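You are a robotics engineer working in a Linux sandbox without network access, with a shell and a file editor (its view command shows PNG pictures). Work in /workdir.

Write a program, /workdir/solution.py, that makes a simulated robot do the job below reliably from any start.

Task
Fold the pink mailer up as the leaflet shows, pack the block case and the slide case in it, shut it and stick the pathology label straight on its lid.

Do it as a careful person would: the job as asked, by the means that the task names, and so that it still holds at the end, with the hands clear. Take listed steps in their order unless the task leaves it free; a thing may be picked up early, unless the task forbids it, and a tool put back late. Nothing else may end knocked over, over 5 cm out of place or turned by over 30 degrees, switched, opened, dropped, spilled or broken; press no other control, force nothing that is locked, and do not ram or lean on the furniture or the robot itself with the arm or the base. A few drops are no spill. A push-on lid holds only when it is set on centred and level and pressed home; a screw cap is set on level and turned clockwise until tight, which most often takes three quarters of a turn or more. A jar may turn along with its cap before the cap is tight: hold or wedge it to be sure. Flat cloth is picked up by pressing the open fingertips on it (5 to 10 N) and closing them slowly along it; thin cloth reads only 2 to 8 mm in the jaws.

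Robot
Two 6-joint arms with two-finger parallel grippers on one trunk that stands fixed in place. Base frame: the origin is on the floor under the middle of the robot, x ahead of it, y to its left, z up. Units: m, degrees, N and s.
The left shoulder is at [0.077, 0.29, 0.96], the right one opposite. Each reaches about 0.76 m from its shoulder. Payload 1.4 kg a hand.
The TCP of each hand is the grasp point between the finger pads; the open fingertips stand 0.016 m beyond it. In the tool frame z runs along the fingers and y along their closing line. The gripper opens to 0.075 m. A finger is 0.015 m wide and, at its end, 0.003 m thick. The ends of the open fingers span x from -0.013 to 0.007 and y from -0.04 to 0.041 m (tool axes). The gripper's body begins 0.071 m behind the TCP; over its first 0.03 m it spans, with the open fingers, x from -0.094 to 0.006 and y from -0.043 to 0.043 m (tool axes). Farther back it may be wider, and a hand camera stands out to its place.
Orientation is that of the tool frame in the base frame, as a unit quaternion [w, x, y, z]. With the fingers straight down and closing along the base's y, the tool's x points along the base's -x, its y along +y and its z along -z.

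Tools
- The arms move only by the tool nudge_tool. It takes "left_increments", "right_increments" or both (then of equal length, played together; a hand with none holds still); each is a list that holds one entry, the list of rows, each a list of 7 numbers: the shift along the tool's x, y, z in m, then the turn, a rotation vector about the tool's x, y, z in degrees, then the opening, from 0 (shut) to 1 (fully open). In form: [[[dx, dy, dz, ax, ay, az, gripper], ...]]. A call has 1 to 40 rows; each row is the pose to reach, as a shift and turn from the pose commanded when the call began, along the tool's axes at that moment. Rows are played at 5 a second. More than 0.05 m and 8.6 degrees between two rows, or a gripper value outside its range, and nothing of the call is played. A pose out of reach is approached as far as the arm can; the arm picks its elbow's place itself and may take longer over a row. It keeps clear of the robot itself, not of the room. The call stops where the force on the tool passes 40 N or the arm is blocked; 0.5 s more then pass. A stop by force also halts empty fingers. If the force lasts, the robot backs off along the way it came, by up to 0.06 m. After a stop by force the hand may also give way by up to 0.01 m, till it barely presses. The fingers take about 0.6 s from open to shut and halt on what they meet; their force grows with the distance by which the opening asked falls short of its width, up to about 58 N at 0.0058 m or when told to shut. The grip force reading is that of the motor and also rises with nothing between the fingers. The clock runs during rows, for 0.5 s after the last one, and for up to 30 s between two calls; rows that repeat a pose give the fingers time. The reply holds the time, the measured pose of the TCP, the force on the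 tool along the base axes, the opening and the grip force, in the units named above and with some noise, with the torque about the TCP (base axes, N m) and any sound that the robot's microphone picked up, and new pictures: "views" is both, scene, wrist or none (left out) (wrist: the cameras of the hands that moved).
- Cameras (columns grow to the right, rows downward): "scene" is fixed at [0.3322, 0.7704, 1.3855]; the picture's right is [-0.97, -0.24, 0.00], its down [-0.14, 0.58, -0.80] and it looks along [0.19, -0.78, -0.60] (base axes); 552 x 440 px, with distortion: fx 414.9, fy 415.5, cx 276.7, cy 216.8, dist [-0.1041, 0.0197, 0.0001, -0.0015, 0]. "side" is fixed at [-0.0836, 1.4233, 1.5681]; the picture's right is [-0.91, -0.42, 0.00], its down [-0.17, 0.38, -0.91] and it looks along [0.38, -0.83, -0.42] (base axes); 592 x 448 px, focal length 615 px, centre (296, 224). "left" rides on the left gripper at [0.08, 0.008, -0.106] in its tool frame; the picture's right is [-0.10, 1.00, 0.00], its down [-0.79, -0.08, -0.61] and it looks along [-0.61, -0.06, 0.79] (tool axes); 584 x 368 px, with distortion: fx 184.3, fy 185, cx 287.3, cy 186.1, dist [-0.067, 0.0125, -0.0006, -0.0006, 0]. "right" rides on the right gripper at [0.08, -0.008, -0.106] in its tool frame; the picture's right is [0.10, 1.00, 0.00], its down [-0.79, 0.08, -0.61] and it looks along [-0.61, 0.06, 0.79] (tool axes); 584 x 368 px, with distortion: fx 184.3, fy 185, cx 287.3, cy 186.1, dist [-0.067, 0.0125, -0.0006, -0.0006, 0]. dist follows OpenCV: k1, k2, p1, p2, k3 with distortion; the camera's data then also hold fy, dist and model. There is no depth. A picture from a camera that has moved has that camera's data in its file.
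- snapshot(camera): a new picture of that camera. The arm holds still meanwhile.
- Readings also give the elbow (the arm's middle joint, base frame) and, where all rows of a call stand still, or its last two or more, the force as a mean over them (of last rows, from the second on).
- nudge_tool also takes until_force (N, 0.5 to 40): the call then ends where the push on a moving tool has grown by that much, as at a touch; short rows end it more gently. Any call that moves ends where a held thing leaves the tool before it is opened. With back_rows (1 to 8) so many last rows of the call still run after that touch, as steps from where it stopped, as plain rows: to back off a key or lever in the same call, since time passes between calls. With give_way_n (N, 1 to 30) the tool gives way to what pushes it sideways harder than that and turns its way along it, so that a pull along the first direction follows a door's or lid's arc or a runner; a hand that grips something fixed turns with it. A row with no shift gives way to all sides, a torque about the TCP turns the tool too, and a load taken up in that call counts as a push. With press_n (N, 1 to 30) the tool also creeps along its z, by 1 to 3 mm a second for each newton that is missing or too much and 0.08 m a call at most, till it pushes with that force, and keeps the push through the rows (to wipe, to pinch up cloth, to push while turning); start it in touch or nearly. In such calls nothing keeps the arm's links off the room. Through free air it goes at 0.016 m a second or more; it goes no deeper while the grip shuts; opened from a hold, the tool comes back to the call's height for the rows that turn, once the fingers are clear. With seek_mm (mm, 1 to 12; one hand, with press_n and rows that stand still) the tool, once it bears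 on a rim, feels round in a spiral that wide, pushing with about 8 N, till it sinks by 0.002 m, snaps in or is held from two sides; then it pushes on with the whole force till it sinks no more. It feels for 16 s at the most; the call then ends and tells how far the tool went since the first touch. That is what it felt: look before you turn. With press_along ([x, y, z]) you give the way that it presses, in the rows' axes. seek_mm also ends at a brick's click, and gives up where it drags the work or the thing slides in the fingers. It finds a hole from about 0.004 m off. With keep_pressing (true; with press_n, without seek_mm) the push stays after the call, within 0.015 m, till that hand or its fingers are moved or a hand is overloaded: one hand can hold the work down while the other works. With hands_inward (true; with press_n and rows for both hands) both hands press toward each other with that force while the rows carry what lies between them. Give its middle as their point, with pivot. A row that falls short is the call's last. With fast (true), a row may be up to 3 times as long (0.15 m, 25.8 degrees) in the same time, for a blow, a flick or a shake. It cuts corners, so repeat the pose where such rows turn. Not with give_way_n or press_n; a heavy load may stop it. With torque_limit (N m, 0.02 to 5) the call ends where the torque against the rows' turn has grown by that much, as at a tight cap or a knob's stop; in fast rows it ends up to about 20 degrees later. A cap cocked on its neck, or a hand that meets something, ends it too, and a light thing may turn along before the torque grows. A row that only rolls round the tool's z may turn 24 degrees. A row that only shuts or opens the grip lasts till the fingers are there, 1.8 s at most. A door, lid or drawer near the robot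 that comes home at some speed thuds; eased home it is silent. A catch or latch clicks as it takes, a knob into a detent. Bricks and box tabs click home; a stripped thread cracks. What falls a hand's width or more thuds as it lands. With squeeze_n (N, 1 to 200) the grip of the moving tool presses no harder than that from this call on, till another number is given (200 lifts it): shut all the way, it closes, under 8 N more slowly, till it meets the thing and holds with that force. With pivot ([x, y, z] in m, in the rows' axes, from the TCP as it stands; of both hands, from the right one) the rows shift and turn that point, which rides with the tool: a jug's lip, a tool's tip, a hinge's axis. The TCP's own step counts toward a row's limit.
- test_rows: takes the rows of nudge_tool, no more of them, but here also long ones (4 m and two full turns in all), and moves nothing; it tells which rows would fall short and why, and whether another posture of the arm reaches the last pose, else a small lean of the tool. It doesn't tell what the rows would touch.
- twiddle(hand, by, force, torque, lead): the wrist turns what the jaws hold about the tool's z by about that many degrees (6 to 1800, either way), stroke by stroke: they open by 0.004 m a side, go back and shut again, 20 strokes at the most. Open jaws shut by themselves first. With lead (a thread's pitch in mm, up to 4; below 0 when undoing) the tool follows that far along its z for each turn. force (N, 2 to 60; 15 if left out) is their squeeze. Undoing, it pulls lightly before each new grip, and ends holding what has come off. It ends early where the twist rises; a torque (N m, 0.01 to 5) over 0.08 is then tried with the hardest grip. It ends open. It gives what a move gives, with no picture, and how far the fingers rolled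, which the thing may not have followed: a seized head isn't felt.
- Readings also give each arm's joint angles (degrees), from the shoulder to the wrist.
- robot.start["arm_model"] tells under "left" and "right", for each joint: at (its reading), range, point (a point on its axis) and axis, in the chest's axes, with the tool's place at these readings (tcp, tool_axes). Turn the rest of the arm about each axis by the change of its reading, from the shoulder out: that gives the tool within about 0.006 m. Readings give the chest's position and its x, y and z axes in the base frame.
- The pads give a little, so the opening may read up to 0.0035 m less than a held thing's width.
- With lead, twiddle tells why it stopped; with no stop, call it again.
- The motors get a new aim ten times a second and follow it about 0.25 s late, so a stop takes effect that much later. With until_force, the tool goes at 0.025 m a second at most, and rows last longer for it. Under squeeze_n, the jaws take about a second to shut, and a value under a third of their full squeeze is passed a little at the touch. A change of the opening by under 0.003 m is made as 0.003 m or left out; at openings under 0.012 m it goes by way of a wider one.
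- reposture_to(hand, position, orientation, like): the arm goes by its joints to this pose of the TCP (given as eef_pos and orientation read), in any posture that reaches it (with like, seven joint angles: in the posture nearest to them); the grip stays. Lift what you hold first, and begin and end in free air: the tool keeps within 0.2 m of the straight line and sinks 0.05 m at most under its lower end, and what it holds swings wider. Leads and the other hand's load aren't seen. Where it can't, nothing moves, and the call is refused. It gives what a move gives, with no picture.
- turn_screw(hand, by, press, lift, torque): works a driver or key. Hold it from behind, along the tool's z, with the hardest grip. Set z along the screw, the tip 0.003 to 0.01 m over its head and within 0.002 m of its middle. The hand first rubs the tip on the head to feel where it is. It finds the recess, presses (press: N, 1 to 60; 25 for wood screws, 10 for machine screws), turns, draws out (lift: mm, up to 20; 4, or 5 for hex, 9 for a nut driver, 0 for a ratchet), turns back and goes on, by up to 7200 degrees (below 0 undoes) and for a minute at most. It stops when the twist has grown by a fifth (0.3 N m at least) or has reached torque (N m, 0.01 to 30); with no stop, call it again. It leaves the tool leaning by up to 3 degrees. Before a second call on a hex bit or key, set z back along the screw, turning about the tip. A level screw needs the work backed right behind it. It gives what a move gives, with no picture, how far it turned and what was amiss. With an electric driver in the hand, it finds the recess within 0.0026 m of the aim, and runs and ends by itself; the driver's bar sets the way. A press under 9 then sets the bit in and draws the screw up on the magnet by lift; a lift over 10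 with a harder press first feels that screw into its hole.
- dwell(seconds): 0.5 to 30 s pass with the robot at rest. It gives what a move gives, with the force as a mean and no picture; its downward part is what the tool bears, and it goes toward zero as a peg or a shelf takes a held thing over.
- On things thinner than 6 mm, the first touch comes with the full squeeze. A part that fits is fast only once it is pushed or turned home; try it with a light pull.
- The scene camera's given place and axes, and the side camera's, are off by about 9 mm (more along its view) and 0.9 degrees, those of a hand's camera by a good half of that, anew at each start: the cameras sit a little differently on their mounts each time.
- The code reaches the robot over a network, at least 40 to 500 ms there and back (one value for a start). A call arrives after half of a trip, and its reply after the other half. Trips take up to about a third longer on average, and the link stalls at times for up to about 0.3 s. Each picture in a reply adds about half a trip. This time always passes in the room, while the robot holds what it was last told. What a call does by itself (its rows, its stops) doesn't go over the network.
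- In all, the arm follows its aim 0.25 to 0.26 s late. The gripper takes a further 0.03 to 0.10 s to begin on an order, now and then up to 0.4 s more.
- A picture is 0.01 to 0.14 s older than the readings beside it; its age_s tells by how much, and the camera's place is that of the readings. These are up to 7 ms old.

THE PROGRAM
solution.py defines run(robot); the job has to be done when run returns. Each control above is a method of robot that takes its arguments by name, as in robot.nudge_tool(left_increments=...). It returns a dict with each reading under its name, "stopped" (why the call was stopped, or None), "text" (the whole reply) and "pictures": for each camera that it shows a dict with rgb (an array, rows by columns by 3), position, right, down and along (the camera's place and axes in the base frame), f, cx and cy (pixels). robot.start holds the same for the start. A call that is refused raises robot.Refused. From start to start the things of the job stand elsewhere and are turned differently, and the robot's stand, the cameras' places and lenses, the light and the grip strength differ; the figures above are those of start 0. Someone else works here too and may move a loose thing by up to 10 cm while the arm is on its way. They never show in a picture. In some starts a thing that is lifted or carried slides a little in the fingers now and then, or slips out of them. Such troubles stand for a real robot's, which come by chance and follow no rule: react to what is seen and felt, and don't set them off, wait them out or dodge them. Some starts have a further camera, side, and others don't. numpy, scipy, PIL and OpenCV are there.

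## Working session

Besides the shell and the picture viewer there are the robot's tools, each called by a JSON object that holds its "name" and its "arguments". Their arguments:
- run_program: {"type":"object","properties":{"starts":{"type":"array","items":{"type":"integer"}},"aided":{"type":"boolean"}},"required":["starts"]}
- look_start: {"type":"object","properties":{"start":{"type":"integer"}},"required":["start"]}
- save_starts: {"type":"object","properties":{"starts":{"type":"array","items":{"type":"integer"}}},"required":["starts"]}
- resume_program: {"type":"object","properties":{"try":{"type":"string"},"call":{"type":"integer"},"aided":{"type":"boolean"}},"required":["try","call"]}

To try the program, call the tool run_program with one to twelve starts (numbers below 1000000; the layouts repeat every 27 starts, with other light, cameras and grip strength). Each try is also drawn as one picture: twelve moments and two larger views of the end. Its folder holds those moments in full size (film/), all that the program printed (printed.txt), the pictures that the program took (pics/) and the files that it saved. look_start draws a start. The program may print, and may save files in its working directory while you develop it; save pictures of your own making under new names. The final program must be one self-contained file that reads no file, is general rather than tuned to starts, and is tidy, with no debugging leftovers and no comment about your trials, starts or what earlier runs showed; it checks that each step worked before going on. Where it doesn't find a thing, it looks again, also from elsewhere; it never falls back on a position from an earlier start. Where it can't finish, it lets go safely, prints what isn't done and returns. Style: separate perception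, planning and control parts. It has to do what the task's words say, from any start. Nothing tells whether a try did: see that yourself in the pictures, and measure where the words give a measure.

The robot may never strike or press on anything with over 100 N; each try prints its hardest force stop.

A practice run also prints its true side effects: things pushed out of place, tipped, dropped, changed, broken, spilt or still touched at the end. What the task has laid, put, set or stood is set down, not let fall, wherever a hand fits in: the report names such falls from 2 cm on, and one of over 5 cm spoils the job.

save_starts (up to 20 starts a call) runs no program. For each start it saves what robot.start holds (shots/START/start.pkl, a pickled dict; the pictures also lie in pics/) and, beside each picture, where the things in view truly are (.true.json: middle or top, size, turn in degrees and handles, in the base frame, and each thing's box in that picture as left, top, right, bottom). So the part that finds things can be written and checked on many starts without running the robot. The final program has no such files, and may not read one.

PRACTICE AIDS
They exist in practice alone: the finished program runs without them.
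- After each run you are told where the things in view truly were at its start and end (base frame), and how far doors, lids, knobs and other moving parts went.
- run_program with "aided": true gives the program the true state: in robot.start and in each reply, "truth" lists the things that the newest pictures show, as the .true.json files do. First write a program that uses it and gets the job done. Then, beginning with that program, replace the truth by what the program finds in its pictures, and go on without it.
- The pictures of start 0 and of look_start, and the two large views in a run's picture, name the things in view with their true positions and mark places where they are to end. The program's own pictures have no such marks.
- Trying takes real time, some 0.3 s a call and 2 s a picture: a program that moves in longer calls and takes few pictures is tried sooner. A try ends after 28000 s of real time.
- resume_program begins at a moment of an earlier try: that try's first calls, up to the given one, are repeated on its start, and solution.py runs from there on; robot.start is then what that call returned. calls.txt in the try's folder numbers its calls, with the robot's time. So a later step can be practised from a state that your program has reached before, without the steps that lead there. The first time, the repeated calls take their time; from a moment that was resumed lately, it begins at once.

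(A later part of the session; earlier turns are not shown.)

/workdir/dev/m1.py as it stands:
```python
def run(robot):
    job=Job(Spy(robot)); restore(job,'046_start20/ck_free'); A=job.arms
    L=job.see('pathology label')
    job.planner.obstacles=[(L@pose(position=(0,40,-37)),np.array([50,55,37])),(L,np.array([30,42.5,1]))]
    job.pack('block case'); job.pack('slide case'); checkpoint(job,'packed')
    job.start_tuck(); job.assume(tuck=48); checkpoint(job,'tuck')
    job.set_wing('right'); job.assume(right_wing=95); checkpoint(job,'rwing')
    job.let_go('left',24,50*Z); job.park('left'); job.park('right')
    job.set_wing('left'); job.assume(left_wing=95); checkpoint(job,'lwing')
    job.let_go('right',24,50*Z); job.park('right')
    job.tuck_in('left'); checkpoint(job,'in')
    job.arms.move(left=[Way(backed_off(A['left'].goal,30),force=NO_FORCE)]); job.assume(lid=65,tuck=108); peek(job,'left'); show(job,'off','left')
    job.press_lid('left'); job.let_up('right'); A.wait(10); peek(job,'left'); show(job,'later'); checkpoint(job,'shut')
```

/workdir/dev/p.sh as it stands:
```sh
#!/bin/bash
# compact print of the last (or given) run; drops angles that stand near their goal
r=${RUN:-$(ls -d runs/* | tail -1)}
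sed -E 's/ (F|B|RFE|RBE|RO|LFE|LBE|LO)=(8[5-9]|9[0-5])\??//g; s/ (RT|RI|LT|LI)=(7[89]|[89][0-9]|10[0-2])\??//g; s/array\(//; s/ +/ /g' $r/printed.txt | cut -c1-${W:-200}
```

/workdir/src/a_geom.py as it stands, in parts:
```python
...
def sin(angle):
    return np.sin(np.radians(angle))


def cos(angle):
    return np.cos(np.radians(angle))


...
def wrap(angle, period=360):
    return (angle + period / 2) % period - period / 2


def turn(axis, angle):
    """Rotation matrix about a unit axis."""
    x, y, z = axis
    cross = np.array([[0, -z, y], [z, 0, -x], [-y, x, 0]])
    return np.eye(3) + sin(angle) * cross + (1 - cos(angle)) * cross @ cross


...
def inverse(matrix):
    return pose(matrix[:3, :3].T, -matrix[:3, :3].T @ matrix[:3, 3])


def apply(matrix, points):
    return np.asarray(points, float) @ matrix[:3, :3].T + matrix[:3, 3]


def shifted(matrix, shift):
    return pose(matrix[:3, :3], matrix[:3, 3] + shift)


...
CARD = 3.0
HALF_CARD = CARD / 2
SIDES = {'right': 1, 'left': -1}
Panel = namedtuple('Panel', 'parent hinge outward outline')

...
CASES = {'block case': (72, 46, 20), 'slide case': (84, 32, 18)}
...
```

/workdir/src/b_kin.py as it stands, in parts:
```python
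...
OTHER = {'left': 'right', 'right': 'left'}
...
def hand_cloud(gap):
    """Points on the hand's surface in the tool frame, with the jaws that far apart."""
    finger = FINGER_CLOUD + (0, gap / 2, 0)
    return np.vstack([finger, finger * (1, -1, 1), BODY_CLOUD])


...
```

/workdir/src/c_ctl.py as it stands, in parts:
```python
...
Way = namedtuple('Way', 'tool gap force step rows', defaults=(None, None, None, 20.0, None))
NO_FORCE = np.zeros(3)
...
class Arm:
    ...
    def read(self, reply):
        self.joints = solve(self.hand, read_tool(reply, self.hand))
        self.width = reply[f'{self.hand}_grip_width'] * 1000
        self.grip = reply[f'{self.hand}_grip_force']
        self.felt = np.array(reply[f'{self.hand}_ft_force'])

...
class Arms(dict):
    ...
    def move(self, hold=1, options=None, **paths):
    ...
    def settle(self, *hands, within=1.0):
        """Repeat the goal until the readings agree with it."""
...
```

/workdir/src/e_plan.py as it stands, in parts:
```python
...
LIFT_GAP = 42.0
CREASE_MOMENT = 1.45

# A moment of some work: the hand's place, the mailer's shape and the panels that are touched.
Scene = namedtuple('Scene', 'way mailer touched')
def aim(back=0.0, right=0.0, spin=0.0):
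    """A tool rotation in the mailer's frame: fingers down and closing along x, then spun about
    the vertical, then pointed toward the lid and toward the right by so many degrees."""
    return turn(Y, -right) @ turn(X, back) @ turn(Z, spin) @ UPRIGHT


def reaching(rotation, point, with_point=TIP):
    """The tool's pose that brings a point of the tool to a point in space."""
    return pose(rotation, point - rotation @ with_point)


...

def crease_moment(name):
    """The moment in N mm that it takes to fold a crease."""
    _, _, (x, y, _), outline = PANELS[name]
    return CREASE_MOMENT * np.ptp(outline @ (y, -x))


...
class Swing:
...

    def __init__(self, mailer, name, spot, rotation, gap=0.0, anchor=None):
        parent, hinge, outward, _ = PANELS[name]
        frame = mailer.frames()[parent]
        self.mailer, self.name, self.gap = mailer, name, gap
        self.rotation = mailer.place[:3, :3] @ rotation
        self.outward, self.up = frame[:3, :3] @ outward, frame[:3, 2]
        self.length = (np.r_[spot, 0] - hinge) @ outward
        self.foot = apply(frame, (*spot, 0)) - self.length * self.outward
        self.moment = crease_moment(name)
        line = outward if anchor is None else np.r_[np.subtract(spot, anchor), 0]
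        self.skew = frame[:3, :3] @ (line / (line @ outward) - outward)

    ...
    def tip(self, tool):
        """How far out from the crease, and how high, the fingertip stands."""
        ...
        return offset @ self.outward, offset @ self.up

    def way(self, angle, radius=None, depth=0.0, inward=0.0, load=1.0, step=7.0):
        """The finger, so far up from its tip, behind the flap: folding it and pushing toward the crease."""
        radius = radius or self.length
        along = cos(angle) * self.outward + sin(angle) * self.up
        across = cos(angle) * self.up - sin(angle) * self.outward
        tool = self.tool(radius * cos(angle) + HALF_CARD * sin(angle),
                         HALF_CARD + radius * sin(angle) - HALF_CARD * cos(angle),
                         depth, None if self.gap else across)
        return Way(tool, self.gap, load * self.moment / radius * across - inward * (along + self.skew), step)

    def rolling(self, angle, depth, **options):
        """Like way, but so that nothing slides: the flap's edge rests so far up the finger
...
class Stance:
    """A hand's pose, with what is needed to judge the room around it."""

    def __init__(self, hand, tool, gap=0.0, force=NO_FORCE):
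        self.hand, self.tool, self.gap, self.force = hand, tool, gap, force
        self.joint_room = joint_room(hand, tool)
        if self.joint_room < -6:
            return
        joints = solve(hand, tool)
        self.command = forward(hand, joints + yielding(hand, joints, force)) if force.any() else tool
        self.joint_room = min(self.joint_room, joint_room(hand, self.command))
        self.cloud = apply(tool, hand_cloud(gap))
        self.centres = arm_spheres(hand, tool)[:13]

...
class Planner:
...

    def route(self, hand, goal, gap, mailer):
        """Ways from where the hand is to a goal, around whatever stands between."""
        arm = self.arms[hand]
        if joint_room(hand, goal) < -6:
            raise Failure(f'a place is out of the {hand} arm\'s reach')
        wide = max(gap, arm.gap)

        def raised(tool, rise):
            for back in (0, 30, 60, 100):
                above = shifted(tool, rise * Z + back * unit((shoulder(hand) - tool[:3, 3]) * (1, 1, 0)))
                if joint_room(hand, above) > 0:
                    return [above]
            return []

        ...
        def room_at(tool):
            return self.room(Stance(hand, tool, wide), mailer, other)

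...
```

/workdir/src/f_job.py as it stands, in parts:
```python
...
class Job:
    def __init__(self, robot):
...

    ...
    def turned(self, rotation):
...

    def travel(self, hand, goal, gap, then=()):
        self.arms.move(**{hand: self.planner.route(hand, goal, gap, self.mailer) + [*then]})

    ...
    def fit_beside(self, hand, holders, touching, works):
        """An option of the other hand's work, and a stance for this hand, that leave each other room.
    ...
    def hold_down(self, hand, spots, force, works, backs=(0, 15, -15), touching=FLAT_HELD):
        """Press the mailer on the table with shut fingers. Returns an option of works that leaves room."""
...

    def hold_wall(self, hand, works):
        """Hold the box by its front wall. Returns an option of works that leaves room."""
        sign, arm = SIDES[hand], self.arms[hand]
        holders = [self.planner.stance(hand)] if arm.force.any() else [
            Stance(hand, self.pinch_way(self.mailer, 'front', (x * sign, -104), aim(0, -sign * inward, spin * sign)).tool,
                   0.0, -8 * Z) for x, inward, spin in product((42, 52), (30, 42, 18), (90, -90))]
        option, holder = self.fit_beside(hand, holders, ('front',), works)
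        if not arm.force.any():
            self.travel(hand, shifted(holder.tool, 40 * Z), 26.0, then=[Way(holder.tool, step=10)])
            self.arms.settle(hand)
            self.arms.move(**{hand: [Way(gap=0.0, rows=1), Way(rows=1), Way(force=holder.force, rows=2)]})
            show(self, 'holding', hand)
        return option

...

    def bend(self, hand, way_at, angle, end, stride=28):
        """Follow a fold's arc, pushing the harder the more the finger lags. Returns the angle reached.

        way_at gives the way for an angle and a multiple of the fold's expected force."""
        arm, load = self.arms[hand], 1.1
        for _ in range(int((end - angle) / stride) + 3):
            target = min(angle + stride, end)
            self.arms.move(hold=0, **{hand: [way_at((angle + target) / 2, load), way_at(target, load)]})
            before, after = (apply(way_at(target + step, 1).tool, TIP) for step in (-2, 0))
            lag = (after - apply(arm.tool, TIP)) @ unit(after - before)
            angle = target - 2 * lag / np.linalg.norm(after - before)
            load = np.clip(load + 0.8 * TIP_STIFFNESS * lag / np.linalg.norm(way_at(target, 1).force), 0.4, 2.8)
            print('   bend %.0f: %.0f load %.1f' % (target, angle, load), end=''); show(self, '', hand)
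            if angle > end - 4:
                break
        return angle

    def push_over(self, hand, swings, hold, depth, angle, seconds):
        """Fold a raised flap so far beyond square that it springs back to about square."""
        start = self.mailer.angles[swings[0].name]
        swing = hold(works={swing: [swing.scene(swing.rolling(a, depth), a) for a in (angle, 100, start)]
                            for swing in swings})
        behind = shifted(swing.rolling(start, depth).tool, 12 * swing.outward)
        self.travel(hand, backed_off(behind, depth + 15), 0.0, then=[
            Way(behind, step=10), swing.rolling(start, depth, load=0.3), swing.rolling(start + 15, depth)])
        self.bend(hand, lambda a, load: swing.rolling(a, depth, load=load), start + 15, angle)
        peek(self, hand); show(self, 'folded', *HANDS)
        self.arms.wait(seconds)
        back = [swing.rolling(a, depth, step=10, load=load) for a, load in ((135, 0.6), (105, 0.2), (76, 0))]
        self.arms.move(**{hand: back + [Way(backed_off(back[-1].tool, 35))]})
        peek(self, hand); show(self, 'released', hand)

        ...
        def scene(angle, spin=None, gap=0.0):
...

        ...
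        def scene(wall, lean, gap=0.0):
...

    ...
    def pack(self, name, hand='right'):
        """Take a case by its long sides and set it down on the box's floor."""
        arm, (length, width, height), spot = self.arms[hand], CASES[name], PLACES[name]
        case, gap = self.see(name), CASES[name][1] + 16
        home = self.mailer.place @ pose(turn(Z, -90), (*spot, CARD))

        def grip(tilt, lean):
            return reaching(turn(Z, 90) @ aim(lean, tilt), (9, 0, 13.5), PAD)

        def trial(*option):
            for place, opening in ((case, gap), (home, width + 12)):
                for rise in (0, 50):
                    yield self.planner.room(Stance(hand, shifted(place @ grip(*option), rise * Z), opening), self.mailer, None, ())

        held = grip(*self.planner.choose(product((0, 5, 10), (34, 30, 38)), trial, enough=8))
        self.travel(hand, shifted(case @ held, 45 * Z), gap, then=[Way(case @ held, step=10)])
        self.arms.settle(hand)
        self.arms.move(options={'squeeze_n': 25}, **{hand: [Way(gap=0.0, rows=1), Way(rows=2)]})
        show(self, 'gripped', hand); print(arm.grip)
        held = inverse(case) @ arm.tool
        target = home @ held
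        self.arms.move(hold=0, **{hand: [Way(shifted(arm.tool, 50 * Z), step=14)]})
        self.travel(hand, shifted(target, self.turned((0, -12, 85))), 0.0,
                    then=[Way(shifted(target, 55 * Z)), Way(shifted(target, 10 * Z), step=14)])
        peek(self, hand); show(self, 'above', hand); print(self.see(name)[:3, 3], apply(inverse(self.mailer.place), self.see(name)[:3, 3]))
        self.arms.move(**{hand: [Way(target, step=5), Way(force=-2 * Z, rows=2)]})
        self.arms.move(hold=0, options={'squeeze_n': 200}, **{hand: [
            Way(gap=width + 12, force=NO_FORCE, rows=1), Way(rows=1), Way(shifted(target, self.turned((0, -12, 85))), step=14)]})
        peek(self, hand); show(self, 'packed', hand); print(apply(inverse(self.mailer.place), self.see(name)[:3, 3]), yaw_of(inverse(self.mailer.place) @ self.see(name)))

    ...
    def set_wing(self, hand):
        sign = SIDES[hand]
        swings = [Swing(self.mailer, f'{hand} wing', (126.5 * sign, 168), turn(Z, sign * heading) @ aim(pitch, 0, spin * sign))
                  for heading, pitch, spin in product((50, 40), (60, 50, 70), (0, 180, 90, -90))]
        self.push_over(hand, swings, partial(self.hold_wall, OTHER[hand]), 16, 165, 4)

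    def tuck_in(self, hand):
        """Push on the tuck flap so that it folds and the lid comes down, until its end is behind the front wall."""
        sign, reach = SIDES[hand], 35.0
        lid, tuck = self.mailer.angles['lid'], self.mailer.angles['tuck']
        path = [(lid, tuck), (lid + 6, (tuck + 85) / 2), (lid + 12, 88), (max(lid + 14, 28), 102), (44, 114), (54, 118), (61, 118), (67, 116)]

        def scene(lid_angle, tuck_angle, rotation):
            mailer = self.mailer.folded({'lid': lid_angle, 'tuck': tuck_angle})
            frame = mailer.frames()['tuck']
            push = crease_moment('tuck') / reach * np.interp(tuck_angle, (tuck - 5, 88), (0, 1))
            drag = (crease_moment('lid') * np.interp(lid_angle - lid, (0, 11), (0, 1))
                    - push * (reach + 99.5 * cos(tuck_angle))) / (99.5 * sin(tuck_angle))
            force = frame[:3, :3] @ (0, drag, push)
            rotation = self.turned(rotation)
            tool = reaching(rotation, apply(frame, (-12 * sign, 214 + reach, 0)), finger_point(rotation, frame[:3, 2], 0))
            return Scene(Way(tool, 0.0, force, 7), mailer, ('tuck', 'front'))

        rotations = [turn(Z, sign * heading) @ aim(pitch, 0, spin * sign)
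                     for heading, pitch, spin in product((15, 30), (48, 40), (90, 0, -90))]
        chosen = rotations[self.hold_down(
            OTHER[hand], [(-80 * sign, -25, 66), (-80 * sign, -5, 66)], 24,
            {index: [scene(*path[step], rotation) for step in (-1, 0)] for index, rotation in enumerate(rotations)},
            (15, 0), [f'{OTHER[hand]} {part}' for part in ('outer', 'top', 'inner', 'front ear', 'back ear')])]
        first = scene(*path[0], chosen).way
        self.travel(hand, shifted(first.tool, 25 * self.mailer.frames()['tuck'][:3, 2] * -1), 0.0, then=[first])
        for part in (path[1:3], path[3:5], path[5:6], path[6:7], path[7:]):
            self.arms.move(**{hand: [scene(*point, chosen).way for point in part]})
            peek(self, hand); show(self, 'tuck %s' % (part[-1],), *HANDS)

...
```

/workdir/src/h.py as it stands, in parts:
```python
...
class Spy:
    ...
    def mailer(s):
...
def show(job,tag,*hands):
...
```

View /workdir/v/a.png

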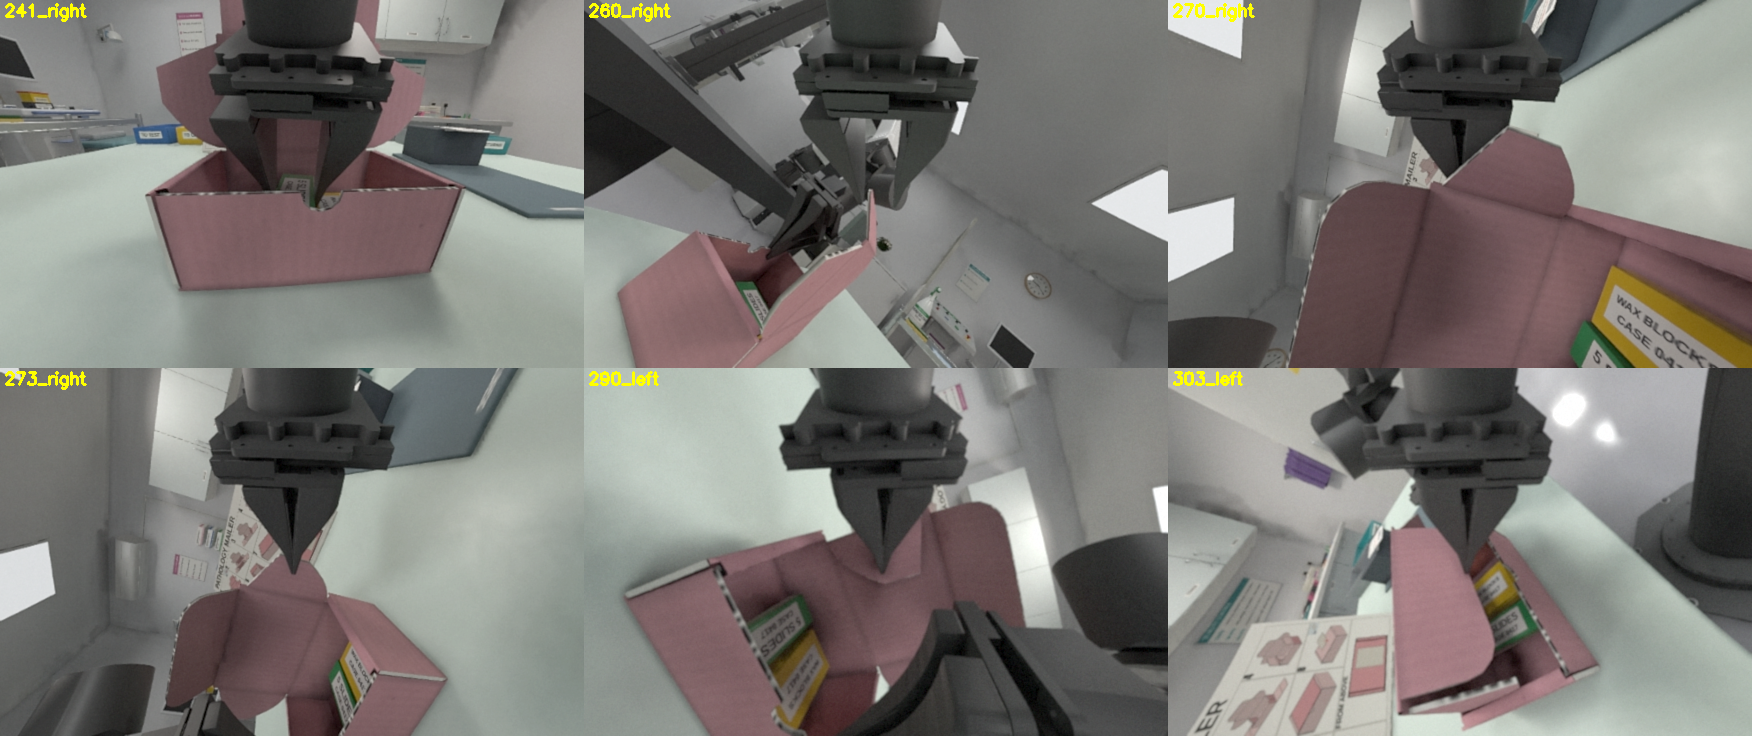

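```bash
cd /workdir && python3 - <<'E'
p='/workdir/src/e_plan.py'; s=open(p).read()
s=s.replace("def __init__(self, hand, tool, gap=0.0, force=NO_FORCE):\n        self.hand, self.tool, self.gap, self.force = hand, tool, gap, force","def __init__(self, hand, tool, gap=0.0, force=NO_FORCE, load=NO_LOAD):\n        self.hand, self.tool, self.gap, self.force = hand, tool, gap, force")
s=s.replace("self.cloud = apply(tool, hand_cloud(gap))","self.cloud = apply(tool, np.vstack([hand_cloud(gap), load]))")
s=s.replace("CREASE_MOMENT = 1.45\n","CREASE_MOMENT = 1.45\nNO_LOAD = np.zeros((0, 3))\n")
s=s.replace("def route(self, hand, goal, gap, mailer):","def route(self, hand, goal, gap, mailer, load=NO_LOAD):")
s=s.replace("wide = max(gap, arm.gap)","wide = max(gap, arm.gap, arm.width)").replace("Stance(hand, tool, wide), mailer, other)","Stance(hand, tool, wide, load=load), mailer, other)")
s=s.replace("""    def way(self, angle, radius=None""","""    def bearing(self, tool):
        out, up = self.tip(tool)
        return np.degrees(np.arctan2(up, out))

    def way(self, angle, radius=None""")
s=s.replace("def crease_moment(name):",'''def block_cloud(size):
    """Points all over a block that stands on the origin."""
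    steps = [np.linspace(-half, half, int(half / 4) + 2) for half in np.divide(size, 2)]
    return np.array(list(product(*steps))) + (0, 0, size[2] / 2)


def crease_moment(name):''')
open(p,'w').write(s)
p='/workdir/src/f_job.py'; s=open(p).read()
s=s.replace("""    def travel(self, hand, goal, gap, then=()):
        self.arms.move(**{hand: self.planner.route(hand, goal, gap, self.mailer) + [*then]})""","""    def travel(self, hand, goal, gap, then=(), load=NO_LOAD):
        self.arms.move(**{hand: self.planner.route(hand, goal, gap, self.mailer, load) + [*then]})""")
s=s.replace("""        self.travel(hand, shifted(target, self.turned((0, -12, 85))), 0.0,
                    then=[Way(shifted(target, 55 * Z)), Way(shifted(target, 10 * Z), step=14)])
""","""        self.travel(hand, shifted(target, self.turned((0, -25, 90))), 0.0, load=apply(inverse(held), block_cloud(CASES[name])),
                    then=[Way(shifted(target, 70 * Z), step=12), Way(shifted(target, 10 * Z), step=12)])
""")
old=s[s.index("    def bend("):s.index("    def push_over(")]
new='''    def bend(self, hand, swing, depth, angle, end, stride=22):
        """Follow a fold's arc, pushing the harder the more the finger lags. Returns the angle reached."""
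        arm, load = self.arms[hand], 1.0
        for _ in range(int((end - angle) / stride) + 3):
            target = min(angle + stride, end)
            self.arms.move(hold=0, **{hand: [swing.rolling(a, depth, load=load) for a in ((angle + target) / 2, target)]})
            lag = wrap(swing.bearing(arm.goal) - swing.bearing(arm.tool))
            angle, load = target - lag, np.clip(load + 0.02 * lag, 0.7, 2.6)
            print('   bend %.0f: %.0f r %.0f load %.1f ' % (target, angle, np.hypot(*swing.tip(arm.tool)), load), end=''); show(self, '', hand)
            if angle > end - 4:
                break
        return angle

'''
s=s.replace(old,new).replace("self.bend(hand, lambda a, load: swing.rolling(a, depth, load=load), start + 15, angle)","self.bend(hand, swing, depth, start + 15, angle)")
s=s.replace("0.0, -8 * Z) for x, inward, spin","0.0, -14 * Z) for x, inward, spin")
s=s.replace("    def hold_wall(",'''    def hold_rim(self, hand, works):
        """Press the box on the table by a side wall's top, with the fingertips' edge across it."""
        sign, holders = SIDES[hand], []
        for y, back, inward, spin in product((-25, -10), (25, 15, 35), (12, 4), (-90, -70, -55)):
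            rotation = turn(Z, sign * (spin + 90)) @ aim(back, -sign * inward, -90 * sign)
            point = apply(self.mailer.place, (77.5 * sign, y, RIM + 9 * sin(inward)))
            holders.append(Stance(hand, reaching(self.turned(rotation), point, (7, 0, 16)), 0.0, -18 * Z))
        touching = [f'{hand} {part}' for part in ('outer', 'top', 'inner', 'front ear', 'back ear', 'wing')]
        option, holder = self.fit_beside(hand, holders, touching, works)
        self.travel(hand, shifted(holder.tool, self.turned((10 * sign, -5, 18))), 0.0, then=[Way(shifted(holder.tool, 5 * Z), step=7)])
        self.arms.settle(hand)
        self.arms.move(**{hand: [Way(holder.tool, force=-4 * Z, rows=3)]}); show(self, 'rim', hand)
        self.arms.move(**{hand: [Way(force=holder.force, rows=4)]}); show(self, 'rim', hand)
        return option

    def hold_wall(''')
old=s[s.index("        chosen = rotations[self.hold_down("):s.index("        first = scene(*path[0], chosen).way")]
s=s.replace(old,"""        chosen = rotations[self.hold_rim(OTHER[hand], {
            index: [scene(*path[step], rotation) for step in (-1, 2, 0)] for index, rotation in enumerate(rotations)})]
""").replace("product((15, 30), (48, 40), (90, 0, -90))]","product((20, 35), (48, 40), (90, 0))]").replace("(-12 * sign, 214 + reach, 0)","(15 * sign, 214 + reach, 0)")
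open(p,'w').write(s)
p='/workdir/src/a_geom.py'; s=open(p).read()
s=s.replace("HALF_CARD = CARD / 2\n","HALF_CARD = CARD / 2\nRIM = 66.0\n")
open(p,'w').write(s)
E
./mk dev/m1.py && timeout 200 python3 dev/fake.py 20 2>&1| cut -c1-130 | grep -v "bend\|^\[\|^1[0-9][0-9] \|^15.0"
```

```text
   choose 7 [5, 30] (2, array([174.,  64.,  20.,  55.,   7.,   9., 188., 204.,  50.]))
   choose 5 [0, 30] (2, array([147.,  63.,  20.,  57.,   6.,   5., 239., 259.,  50.]))
== checkpoint packed call 191 47s M(408 65 1|-92 t0) F=89 B=89 RFE=90 RBE=89? RO=90 RT=84 RI=95 LFE=90 LBE=90 LO=90 LT=79 LI=100
   choose 20 [(12, 88)] (0, array([ 21., 140.,  20., 126.,  32.,  42., 122.,  97.,  50.]))
202 77s free R[91.5 31.0 186.7] e[0.0 -0.0 0.0] F[0.4 0.4 0.0] w24.0 M(408 65 1|-92 t0) F=89 B=89 RFE=90 RBE=89? RO=90 RT=84 RI=95
== checkpoint tuck call 202 77s M(408 65 1|-92 t0) F=89 B=89 Tk=48? RFE=90 RBE=89? RO=90 RT=84 RI=95 LFE=90 LBE=90 LO=90 LT=79 LI=
   choose 11 [] (1, array([154., 114.,  11.,  94.,  20.,  35., 254., 274.,  31.]))
211 95s folded L[-39.8 -52.3 47.2] e[0.0 0.0 0.0] F[-1.1 -0.3 0.4] w2.0 R[32.0 37.0 110.5] e[0.0 -0.0 -0.0] F[0.4 0.4 0.0] w2.0 M(
214 101s released R[112.6 -1.7 122.9] e[0.0 -0.0 -0.0] F[0.4 0.4 0.0] w2.0 M(408 65 1|-92 t0) F=89 B=89 Tk=48? RFE=90 RBE=89? RO=9
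== checkpoint rwing call 214 101s M(408 65 1|-92 t0) F=89 B=89 Tk=48? RFE=90 RBE=89? RO=90 RT=84 RI=95 RW=95? LFE=90 LBE=90 LO=90 
   choose 7 [] (1, array([164.,  89.,  20.,  66.,   7.,   9., 236., 212.,  50.]))
219 122s holding R[48.4 -52.3 47.8] e[-0.0 0.0 0.0] F[0.4 0.4 0.0] w2.0 M(408 65 1|-92 t0) F=89 B=89 Tk=48? RFE=90 RBE=89? RO=90 R
228 137s folded L[-31.2 36.4 108.1] e[0.0 0.0 0.0] F[-1.1 -0.3 0.4] w2.0 R[48.4 -52.3 47.8] e[-0.0 0.0 0.0] F[0.4 0.4 0.0] w2.0 M(
231 144s released L[-111.2 -1.5 126.1] e[0.0 -0.0 0.0] F[-1.1 -0.3 0.4] w2.0 M(408 65 1|-92 t0) F=89 B=89 Tk=48? RFE=90 RBE=89? RO
== checkpoint lwing call 231 144s M(408 65 1|-92 t0) F=89 B=89 Tk=48? RFE=90 RBE=89? RO=90 RT=84 RI=95 RW=95? LFE=90 LBE=90 LO=90 
   choose 11 [4] (0, array([ 60.,  23.,  20.,  86.,  40.,  38., 269., 279.,  11.]))
235 159s rim R[81.9 -21.9 66.7] e[-0.0 0.0 0.0] F[0.4 0.4 0.0] w2.0 M(408 65 1|-92 t0) F=89 B=89 Tk=48? RFE=90 RBE=89? RO=90 RT=84
236 160s rim R[81.9 -21.9 66.7] e[-0.0 0.0 0.0] F[0.4 0.4 0.0] w2.0 M(408 65 1|-92 t0) F=89 B=89 Tk=48? RFE=90 RBE=89? RO=90 RT=84
239 171s tuck (12.1, 88) L[-11.1 -2.1 159.9] e[-0.0 -0.0 -0.0] F[-1.1 -0.3 0.4] w2.0 R[81.9 -21.9 66.7] e[-0.0 0.0 0.0] F[0.4 0.4 
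241 174s tuck (44, 114) L[-11.5 -34.8 103.8] e[-0.0 -0.0 -0.0] F[-1.1 -0.3 0.4] w2.0 R[81.9 -21.9 66.7] e[-0.0 0.0 0.0] F[0.4 0.4 
243 175s tuck (54, 118) L[-11.5 -38.3 88.2] e[-0.0 -0.0 -0.0] F[-1.1 -0.3 0.4] w2.0 R[81.9 -21.9 66.7] e[-0.0 0.0 0.0] F[0.4 0.4 0
245 177s tuck (61, 118) L[-11.5 -40.8 77.5] e[-0.0 -0.0 0.0] F[-1.1 -0.3 0.4] w2.0 R[81.9 -21.9 66.7] e[-0.0 0.0 0.0] F[0.4 0.4 0.
247 178s tuck (67, 116) L[-11.5 -43.1 68.1] e[-0.0 -0.0 -0.0] F[-1.1 -0.3 0.4] w2.0 R[81.9 -21.9 66.7] e[-0.0 0.0 0.0] F[0.4 0.4 0
== checkpoint in call 247 178s M(408 65 1|-92 t0) F=89 B=89 Tk=48? RFE=90 RBE=89? RO=90 RT=84 RI=95 RW=95? LFE=90 LBE=90 LO=90 LT=
249 179s off L[-24.2 -61.4 88.1] e[0.0 0.0 0.0] F[-1.1 -0.3 0.4] w2.0 M(408 65 1|-92 t0) F=89 B=89 Lid=65? Tk=108? RFE=90 RBE=89? 
252 186s press 75 L[12.0 -24.4 88.1] e[0.0 0.0 0.0] F[-1.1 -0.3 0.4] w2.0 M(408 65 1|-92 t0) F=89 B=89 Lid=65? Tk=108? RFE=90 RBE=
254 187s press 84 L[12.0 -27.1 75.8] e[-0.0 -0.0 -0.0] F[-1.1 -0.3 0.4] w2.0 M(408 65 1|-92 t0) F=89 B=89 Lid=65? Tk=108? RFE=90 R
256 188s press 90 L[12.0 -27.9 67.4] e[-0.0 -0.0 0.0] F[-1.1 -0.3 0.4] w2.0 M(408 65 1|-92 t0) F=89 B=89 Lid=65? Tk=108? RFE=90 RB
258 189s press 91 L[12.0 -27.9 66.0] e[0.0 0.0 -0.0] F[-1.1 -0.3 0.4] w2.0 M(408 65 1|-92 t0) F=89 B=89 Lid=65? Tk=108? RFE=90 RBE
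261 199s free L[12.0 -27.9 91.0] e[-0.0 -0.0 0.0] F[-1.1 -0.3 0.4] w2.0 M(408 65 1|-92 t0) F=89 B=89 Lid=65? Tk=108? RFE=90 RBE=89
264 211s later M(408 65 1|-92 t0) F=89 B=89 Lid=65? Tk=108? RFE=90 RBE=89? RO=90 RT=84 RI=95 RW=95? LFE=90 LBE=90 LO=90 LT=79 LI=1
== checkpoint shut call 264 211s M(408 65 1|-92 t0) F=89 B=89 Lid=65? Tk=108? RFE=90 RBE=89? RO=90 RT=84 RI=95 RW=95? LFE=90 LBE=9
```

```bash
cd /workdir && sed -i "s/checkpoint(job,'rwing')/checkpoint(job,'rwing'); assert job.mailer.angles['right wing']>70/; s/checkpoint(job,'in')/checkpoint(job,'in'); assert 'FAKE' in globals() or job.mailer.angles['lid']>50/" dev/m1.py && ./mk dev/m1.py && timeout 200 python3 dev/fake.py 20 2>&1| cut -c1-130 | tail -1
```

```text
== checkpoint shut call 264 211s M(408 65 1|-92 t0) F=89 B=89 Lid=65? Tk=108? RFE=90 RBE=89? RO=90 RT=84 RI=95 RW=95? LFE=90 LBE=9
```

{"name": "resume_program", "arguments": {"try": "046_start20", "call": 174, "aided": true}}

```text
start 20: the program crashed; ended at 543 s after 49 calls; force stops 0; side effects: post box front is still touched; post box right dust is still touched; picture: runs/048_start20/film.png
truly, at the start (base frame, m): pink mailer middle [0.389, 0.033, 0.741], turned -87.0 degrees; block case middle [0.563, -0.236, 0.758], turned -87.0 degrees; pink mailer inside top [0.393, 0.034, 0.743], turned -87.0 degrees; slide case middle [0.491, -0.24, 0.757], turned -87.0 degrees; pathology label middle [0.664, -0.231, 0.823], turned -87.0 degrees; pink mailer front wall middle [0.306, 0.029, 0.741], turned to 0.0 degrees (shut 90.0, open 0.0); pink mailer left front ear middle [0.303, 0.132, 0.741], turned to -0.0 degrees (shut 90.0, open 0.0); pink mailer right front ear middle [0.312, -0.073, 0.741], turned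 to -0.0 degrees (shut 90.0, open 0.0); pink mailer left outer wall middle [0.384, 0.148, 0.741], turned to -0.0 degrees (shut 90.0, open 0.0); pink mailer right outer wall middle [0.395, -0.081, 0.741], turned to -0.0 degrees (shut 90.0, open 0.0); pink mailer right inner wall middle [0.398, -0.15, 0.741], turned to -0.0 degrees (shut 90.0, open 0.0); pink mailer left wall top middle [0.382, 0.183, 0.741], turned to -0.0 degrees (shut 90.0, open 0.0); pink mailer right wall top middle [0.396, -0.116, 0.741], turned to -0.0 degrees (shut 90.0, open 0.0); pink mailer back wall middle [0.472, 0.037, 0.741], turned to -0.0 degrees (shut 90.0, open 0.0); pink mailer left inner wall middle [0.38, 0.217, 0.741], turned to -0.0 degrees (shut 90.0, open 0.0); pink mailer left back ear middle [0.466, 0.14, 0.741], turned to 0.0 degrees (shut 90.0, open 0.0)
truly, at the end (base frame, m): pink mailer middle [0.405, 0.069, 0.742], turned -93.0 degrees; block case middle [0.405, 0.044, 0.754], turned 177.0 degrees; pink mailer inside top [0.409, 0.069, 0.744], turned -93.0 degrees; slide case middle [0.408, 0.095, 0.753], turned 177.0 degrees; pathology label middle [0.664, -0.231, 0.823], turned -87.0 degrees; pink mailer right lid wing middle [0.428, -0.021, 0.854], turned to 43.5 degrees (shut 90.0, open 0.0); pink mailer front wall middle [0.353, 0.072, 0.773], turned to 90.8 degrees (shut 90.0, open 0.0); pink mailer left wall top middle [0.407, 0.149, 0.806], turned to 79.3 degrees (shut 90.0, open 0.0); pink mailer left inner wall middle [0.407, 0.146, 0.776], turned to 100.0 degrees (shut 90.0, open 0.0); pink mailer left outer wall middle [0.408, 0.153, 0.774], turned to 89.7 degrees (shut 90.0, open 0.0); pink mailer right wall top middle [0.4, -0.011, 0.806], turned to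 84.0 degrees (shut 90.0, open 0.0); pink mailer right outer wall middle [0.401, -0.014, 0.774], turned to 89.6 degrees (shut 90.0, open 0.0); pink mailer right inner wall middle [0.401, -0.007, 0.776], turned to 95.3 degrees (shut 90.0, open 0.0); pink mailer back wall middle [0.455, 0.067, 0.775], turned to 91.2 degrees (shut 90.0, open 0.0); pink mailer left lid wing middle [0.452, 0.162, 0.856], turned to 0.4 degrees (shut 90.0, open 0.0); pink mailer lid middle [0.448, 0.067, 0.856], turned to 4.4 degrees (shut 90.0, open 0.0)
truly, parts that move: pink mailer front wall turns from 90 (shut) to 0 (open) degrees: 0 at the start, 0 to 91.2 on the way, 90.8 at the end; pink mailer left front ear turns from 90 (shut) to 0 (open) degrees: -0 at the start, -0 to 89.5 on the way, 89.5 at the end; pink mailer right front ear turns from 90 (shut) to 0 (open) degrees: -0 at the start, -0 to -0 on the way, -0 at the end; pink mailer left outer wall turns from 90 (shut) to 0 (open) degrees: -0 at the start, -0 to 89.7 on the way, 89.7 at the end; pink mailer right outer wall turns from 90 (shut) to 0 (open) degrees: -0 at the start, -0 to 89.6 on the way, 89.6 at the end; pink mailer right inner wall turns from 90 (shut) to 0 (open) degrees: -0 at the start, -0 to 95.3 on the way, 95.3 at the end; pink mailer left wall top turns from 90 (shut) to 0 (open) degrees: -0 at the start, -0 to 79.3 on the way, 79.3 at the end; pink mailer right wall top turns from 90 (shut) to 0 (open) degrees: -0 at the start, -0 to 84 on the way, 84 at the end
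=90 Tk=44? RFE=90? RBE=89? RO=90 RT=84 RI=95 RW=34 LFE=90 LBE=90? LO=90 LT=79 LI=100
   bend 66: 65 r 39 load 0.9 214 526s  R[94.1 24.3 112.8] e[-0.4 2.5 3.1] F[2.0 2.5 0.0] w0.0 M(408 65 3|-92 t1) F=91 B=91 Lid=6 Tk=44? RFE=90? RBE=89? RO=90 RT=84 RI=95 RW=48 LFE=90 LBE=90? LO=90 LT=79 LI=100
   bend 87: 80 r 33 load 1.0 215 528s  R[83.5 27.5 114.4] e[3.1 9.6 4.6] F[4.5 -0.0 1.6] w0.0 M(408 65 3|-92 t1) F=91 B=91? Lid=7 Tk=44 RFE=90? RBE=89? RO=90 RT=84 RI=95 RW=59 LFE=90 LBE=90? LO=90 LT=79 LI=100
   bend 102: 92 r 24 load 1.2 216 529s  R[77.0 35.7 118.8] e[7.3 17.4 9.0] F[4.8 1.1 2.1] w0.0 M(408 65 3|-92 t2) F=91 B=91? Lid=10 Tk=44 RFE=90? RBE=89? RO=90 RT=84 RI=95 RW=41 LFE=90 LBE=90? LO=90 LT=79 LI=100
   bend 114: 113 r 19 load 1.2 217 531s  R[70.7 42.1 120.9] e[9.0 21.5 11.2] F[6.6 -0.3 1.4] w0.0 M(408 66 3|-91 t2) F=91 B=91? Lid=9 Tk=44 RFE=90? RBE=89? RO=90 RT=84 RI=95 RW=43 LFE=90 LBE=90? LO=90 LT=79 LI=100
   bend 135: 160 r 15 load 0.8 218 532s  R[63.8 53.3 118.6] e[19.9 31.8 9.2] F[8.9 -1.3 2.8] w0.0 M(409 70 2|-90 t0) F=90 B=91? Lid=6 Tk=44 RFE=90? RBE=89? RO=90 RT=84 RI=95 RW=49 LFE=90 LBE=90? LO=90 LT=79 LI=100
   bend 165: 212 r 27 load 0.7 219 534s  R[52.3 69.0 117.1] e[21.0 31.5 8.4] F[5.5 -1.8 1.1] w0.0 M(411 73 1|-88 t0) F=90 B=91? Lid=3 Tk=44 RFE=90? RBE=89? RO=90 RT=84 RI=95 RW=51 LFE=90 LBE=90? LO=90 LT=79 LI=100
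220 534s folded L[-42.4 -52.4 44.7] e[-7.0 0.1 -2.5] F[-0.6 -0.4 13.1] w2.5 R[64.9 62.0 117.1] e[23.1 29.9 8.4] F[5.3 -2.2 1.1] w0.0 M(411 73 1|-88 t0) F=90 B=91 Lid=3 Tk=44 RFE=90? RBE=89? RO=90 RT=84 RI=95 RW=51 LFE=90? LBE=90? LO=90 LT=79 LI=100
223 542s released R[115.3 11.5 129.2] e[0.3 6.6 1.9] F[-1.3 1.8 -1.4] w0.0 M(405 69 3|-93 t1) F=91 B=91 Lid=4 Tk=44? RFE=90? RBE=89? RO=90 RT=84 RI=95 RW=43 LFE=90? LBE=90? LO=90 LT=79 LI=100
== checkpoint rwing call 223 542s M(405 69 3|-93 t1) F=91 B=91 Lid=4 Tk=44? RFE=90? RBE=89? RO=90 RT=84 RI=95 RW=43 LFE=90? LBE=90? LO=90 LT=79 LI=100
Traceback (most recent call last):
  File "solution.py", line 1246, in run
    job.set_wing('right'); job.assume(right_wing=95); checkpoint(job,'rwing'); assert job.mailer.angles['right wing']>70
                                                                                      ^^^^^^^^^^^^^^^^^^^^^^^^^^^^^^^^^^
AssertionError
```

```bash
cd /workdir && dev/p.sh | head -64
```

```text
 choose 7 [5, 30] (2, [174., 64., 20., 55., 7., 9., 188., 204., 50.]))
176 424s gripped R[304.4 165.5 12.4] e[2.2 -1.1 -2.3] F[-0.5 1.3 0.2] w46.2 M(408 65 1|-92 t0)
24.8
180 436s above R[27.6 -5.6 16.1] e[1.2 -2.6 -1.3] F[0.7 0.0 0.2] w46.2 M(408 65 1|-92 t0)
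[408. 40. 750.] [25. 0.9 10. ]
183 442s packed R[25.4 -13.4 89.3] e[-1.0 1.5 -3.2] F[0.4 -0.4 -1.0] w58.3 M(408 65 1|-92 t0)
[25. 0.9 3. ] -90.00000000000001
 choose 5 [0, 30] (2, [147., 63., 20., 57., 6., 5., 239., 259., 50.]))
188 456s gripped R[309.0 93.3 14.3] e[0.3 -0.9 -0.4] F[0.3 -1.9 0.8] w31.2 M(408 65 1|-92 t0)
24.8
192 469s above R[-28.3 -4.5 17.6] e[2.6 -1.4 -1.7] F[0.1 -0.9 0.9] w31.2 M(408 65 1|-92 t0)
[409. 95. 749.] [-30. -0. 9.]
195 474s packed R[-33.0 -13.5 89.7] e[-2.1 1.6 -4.6] F[0.8 0.5 -0.7] w44.2 M(408 65 1|-92 t0)
[-26.1 2.1 3. ] -91.0
== checkpoint packed call 195 474s M(408 65 1|-92 t0)
 choose 20 [(12, 88)] (0, [ 21., 140., 20., 126., 32., 42., 123., 97., 50.]))
200 489s holding L[-42.0 -54.1 45.0] e[-2.2 -1.9 -2.2] F[-1.5 -0.9 11.0] w2.5 M(408 65 1|-92 t0)
206 502s gripped R[48.4 52.4 185.0] e[1.0 -1.5 -2.1] F[2.3 -2.0 -0.2] w2.0 M(408 65 2|-92 t0) Tk=-2
208 506s folded R[50.4 46.9 165.8] e[3.0 3.5 -1.3] F[0.8 -1.7 2.0] w2.0 M(408 65 1|-92 t0) Lid=-6 Tk=87
211 514s free R[89.1 50.3 189.7] e[-2.4 2.0 1.3] F[0.1 1.3 -0.4] w24.0 M(408 65 1|-92 t0) Tk=44
== checkpoint tuck call 211 514s M(408 65 1|-92 t0) Tk=44
 choose 9 [] (1, [154., 115., 9., 94., 28., 35., 254., 274., 28.]))
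 bend 37: 44 r 43 load 0.9 213 524s R[108.6 30.4 108.8] e[-0.7 -5.9 -2.4] F[1.9 1.5 -0.5] w0.0 M(408 65 1|-92 t0) Tk=44? RW=34
 bend 66: 65 r 39 load 0.9 214 526s R[94.1 24.3 112.8] e[-0.4 2.5 3.1] F[2.0 2.5 0.0] w0.0 M(408 65 3|-92 t1) Lid=6 Tk=44? RW=48
 bend 87: 80 r 33 load 1.0 215 528s R[83.5 27.5 114.4] e[3.1 9.6 4.6] F[4.5 -0.0 1.6] w0.0 M(408 65 3|-92 t1) Lid=7 Tk=44 RW=59
 bend 102: 92 r 24 load 1.2 216 529s R[77.0 35.7 118.8] e[7.3 17.4 9.0] F[4.8 1.1 2.1] w0.0 M(408 65 3|-92 t2) Lid=10 Tk=44 RW=41
 bend 114: 113 r 19 load 1.2 217 531s R[70.7 42.1 120.9] e[9.0 21.5 11.2] F[6.6 -0.3 1.4] w0.0 M(408 66 3|-91 t2) Lid=9 Tk=44 RW=43
 bend 135: 160 r 15 load 0.8 218 532s R[63.8 53.3 118.6] e[19.9 31.8 9.2] F[8.9 -1.3 2.8] w0.0 M(409 70 2|-90 t0) Lid=6 Tk=44 RW=49
 bend 165: 212 r 27 load 0.7 219 534s R[52.3 69.0 117.1] e[21.0 31.5 8.4] F[5.5 -1.8 1.1] w0.0 M(411 73 1|-88 t0) Lid=3 Tk=44 RW=51
220 534s folded L[-42.4 -52.4 44.7] e[-7.0 0.1 -2.5] F[-0.6 -0.4 13.1] w2.5 R[64.9 62.0 117.1] e[23.1 29.9 8.4] F[5.3 -2.2 1.1] w0.0 M(411 73 1|-88 t0) Lid=3 Tk=44 RW=51
223 542s released R[115.3 11.5 129.2] e[0.3 6.6 1.9] F[-1.3 1.8 -1.4] w0.0 M(405 69 3|-93 t1) Lid=4 Tk=44? RW=43
== checkpoint rwing call 223 542s M(405 69 3|-93 t1) Lid=4 Tk=44? RW=43
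Traceback (most recent call last):
 File "solution.py", line 1246, in run
 job.set_wing('right'); job.assume(right_wing=95); checkpoint(job,'rwing'); assert job.mailer.angles['right wing']>70
 ^^^^^^^^^^^^^^^^^^^^^^^^^^^^^^^^^^
AssertionError
```

```bash
cd /workdir && python3 - <<'E'
p='/workdir/src/e_plan.py'; s=open(p).read()
s=s.replace("def __init__(self, mailer, name, spot, rotation, gap=0.0, anchor=None):","def __init__(self, mailer, name, spot, rotation, gap=0.0, anchor=None, sway=0.0):")
s=s.replace("self.mailer, self.name, self.gap = mailer, name, gap","self.mailer, self.name, self.gap, self.sway = mailer, name, gap, sway")
s=s.replace("HALF_CARD + radius * sin(angle) - HALF_CARD * cos(angle),","HALF_CARD + radius * sin(angle) + (min(load, 1) * self.sway - HALF_CARD) * cos(angle),")
open(p,'w').write(s)
p='/workdir/src/f_job.py'; s=open(p).read()
s=s.replace("turn(Z, sign * heading) @ aim(pitch, 0, spin * sign))\n                  for heading, pitch, spin in product((50, 40), (60, 50, 70), (0, 180, 90, -90))]","turn(Z, sign * heading) @ aim(pitch, 0, spin * sign), sway=8)\n                  for heading, pitch, spin in product((50, 40), (60, 50, 70), (90, 0))]")
s=s.replace("partial(self.hold_wall, OTHER[hand]), 16, 165, 4)","partial(self.hold_wall, OTHER[hand]), 11, 168, 4)")
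open(p,'w').write(s)
E
sed -i "s#046_start20/ck_free#048_start20/ck_tuck#; /job.pack(/d; /job.start_tuck/d" dev/m1.py; ./mk dev/m1.py && timeout 200 python3 dev/fake.py 20 2>&1| cut -c1-130 | grep "choose\|==\|rror"
```

```text
   choose 3 [] (0, array([110., 114.,  20.,  59.,   5.,   3., 185., 176.,  21.]))
== checkpoint rwing call 223 25s M(408 65 1|-92 t0) F=90 B=89 Tk=44? RFE=90 RBE=89? RO=90 RT=84 RI=95 RW=95? LFE=90 LBE=90 LO=90 L
   choose 8 [] (1, array([164.,  89.,  20.,  66.,   8.,   9., 235., 212.,  29.]))
== checkpoint lwing call 240 72s M(408 65 1|-92 t0) F=90 B=89 Tk=44? RFE=90 RBE=89? RO=90 RT=84 RI=95 RW=95? LFE=90 LBE=90 LO=90 L
   choose 11 [4] (0, array([ 60.,  23.,  20.,  86.,  40.,  38., 269., 279.,  11.]))
== checkpoint in call 256 103s M(408 65 1|-92 t0) F=90 B=89 Tk=44? RFE=90 RBE=89? RO=90 RT=84 RI=95 RW=95? LFE=90 LBE=90 LO=90 LT=
== checkpoint shut call 273 136s M(408 65 1|-92 t0) F=90 B=89 Lid=65? Tk=108? RFE=90 RBE=89? RO=90 RT=84 RI=95 RW=95? LFE=90 LBE=9
```

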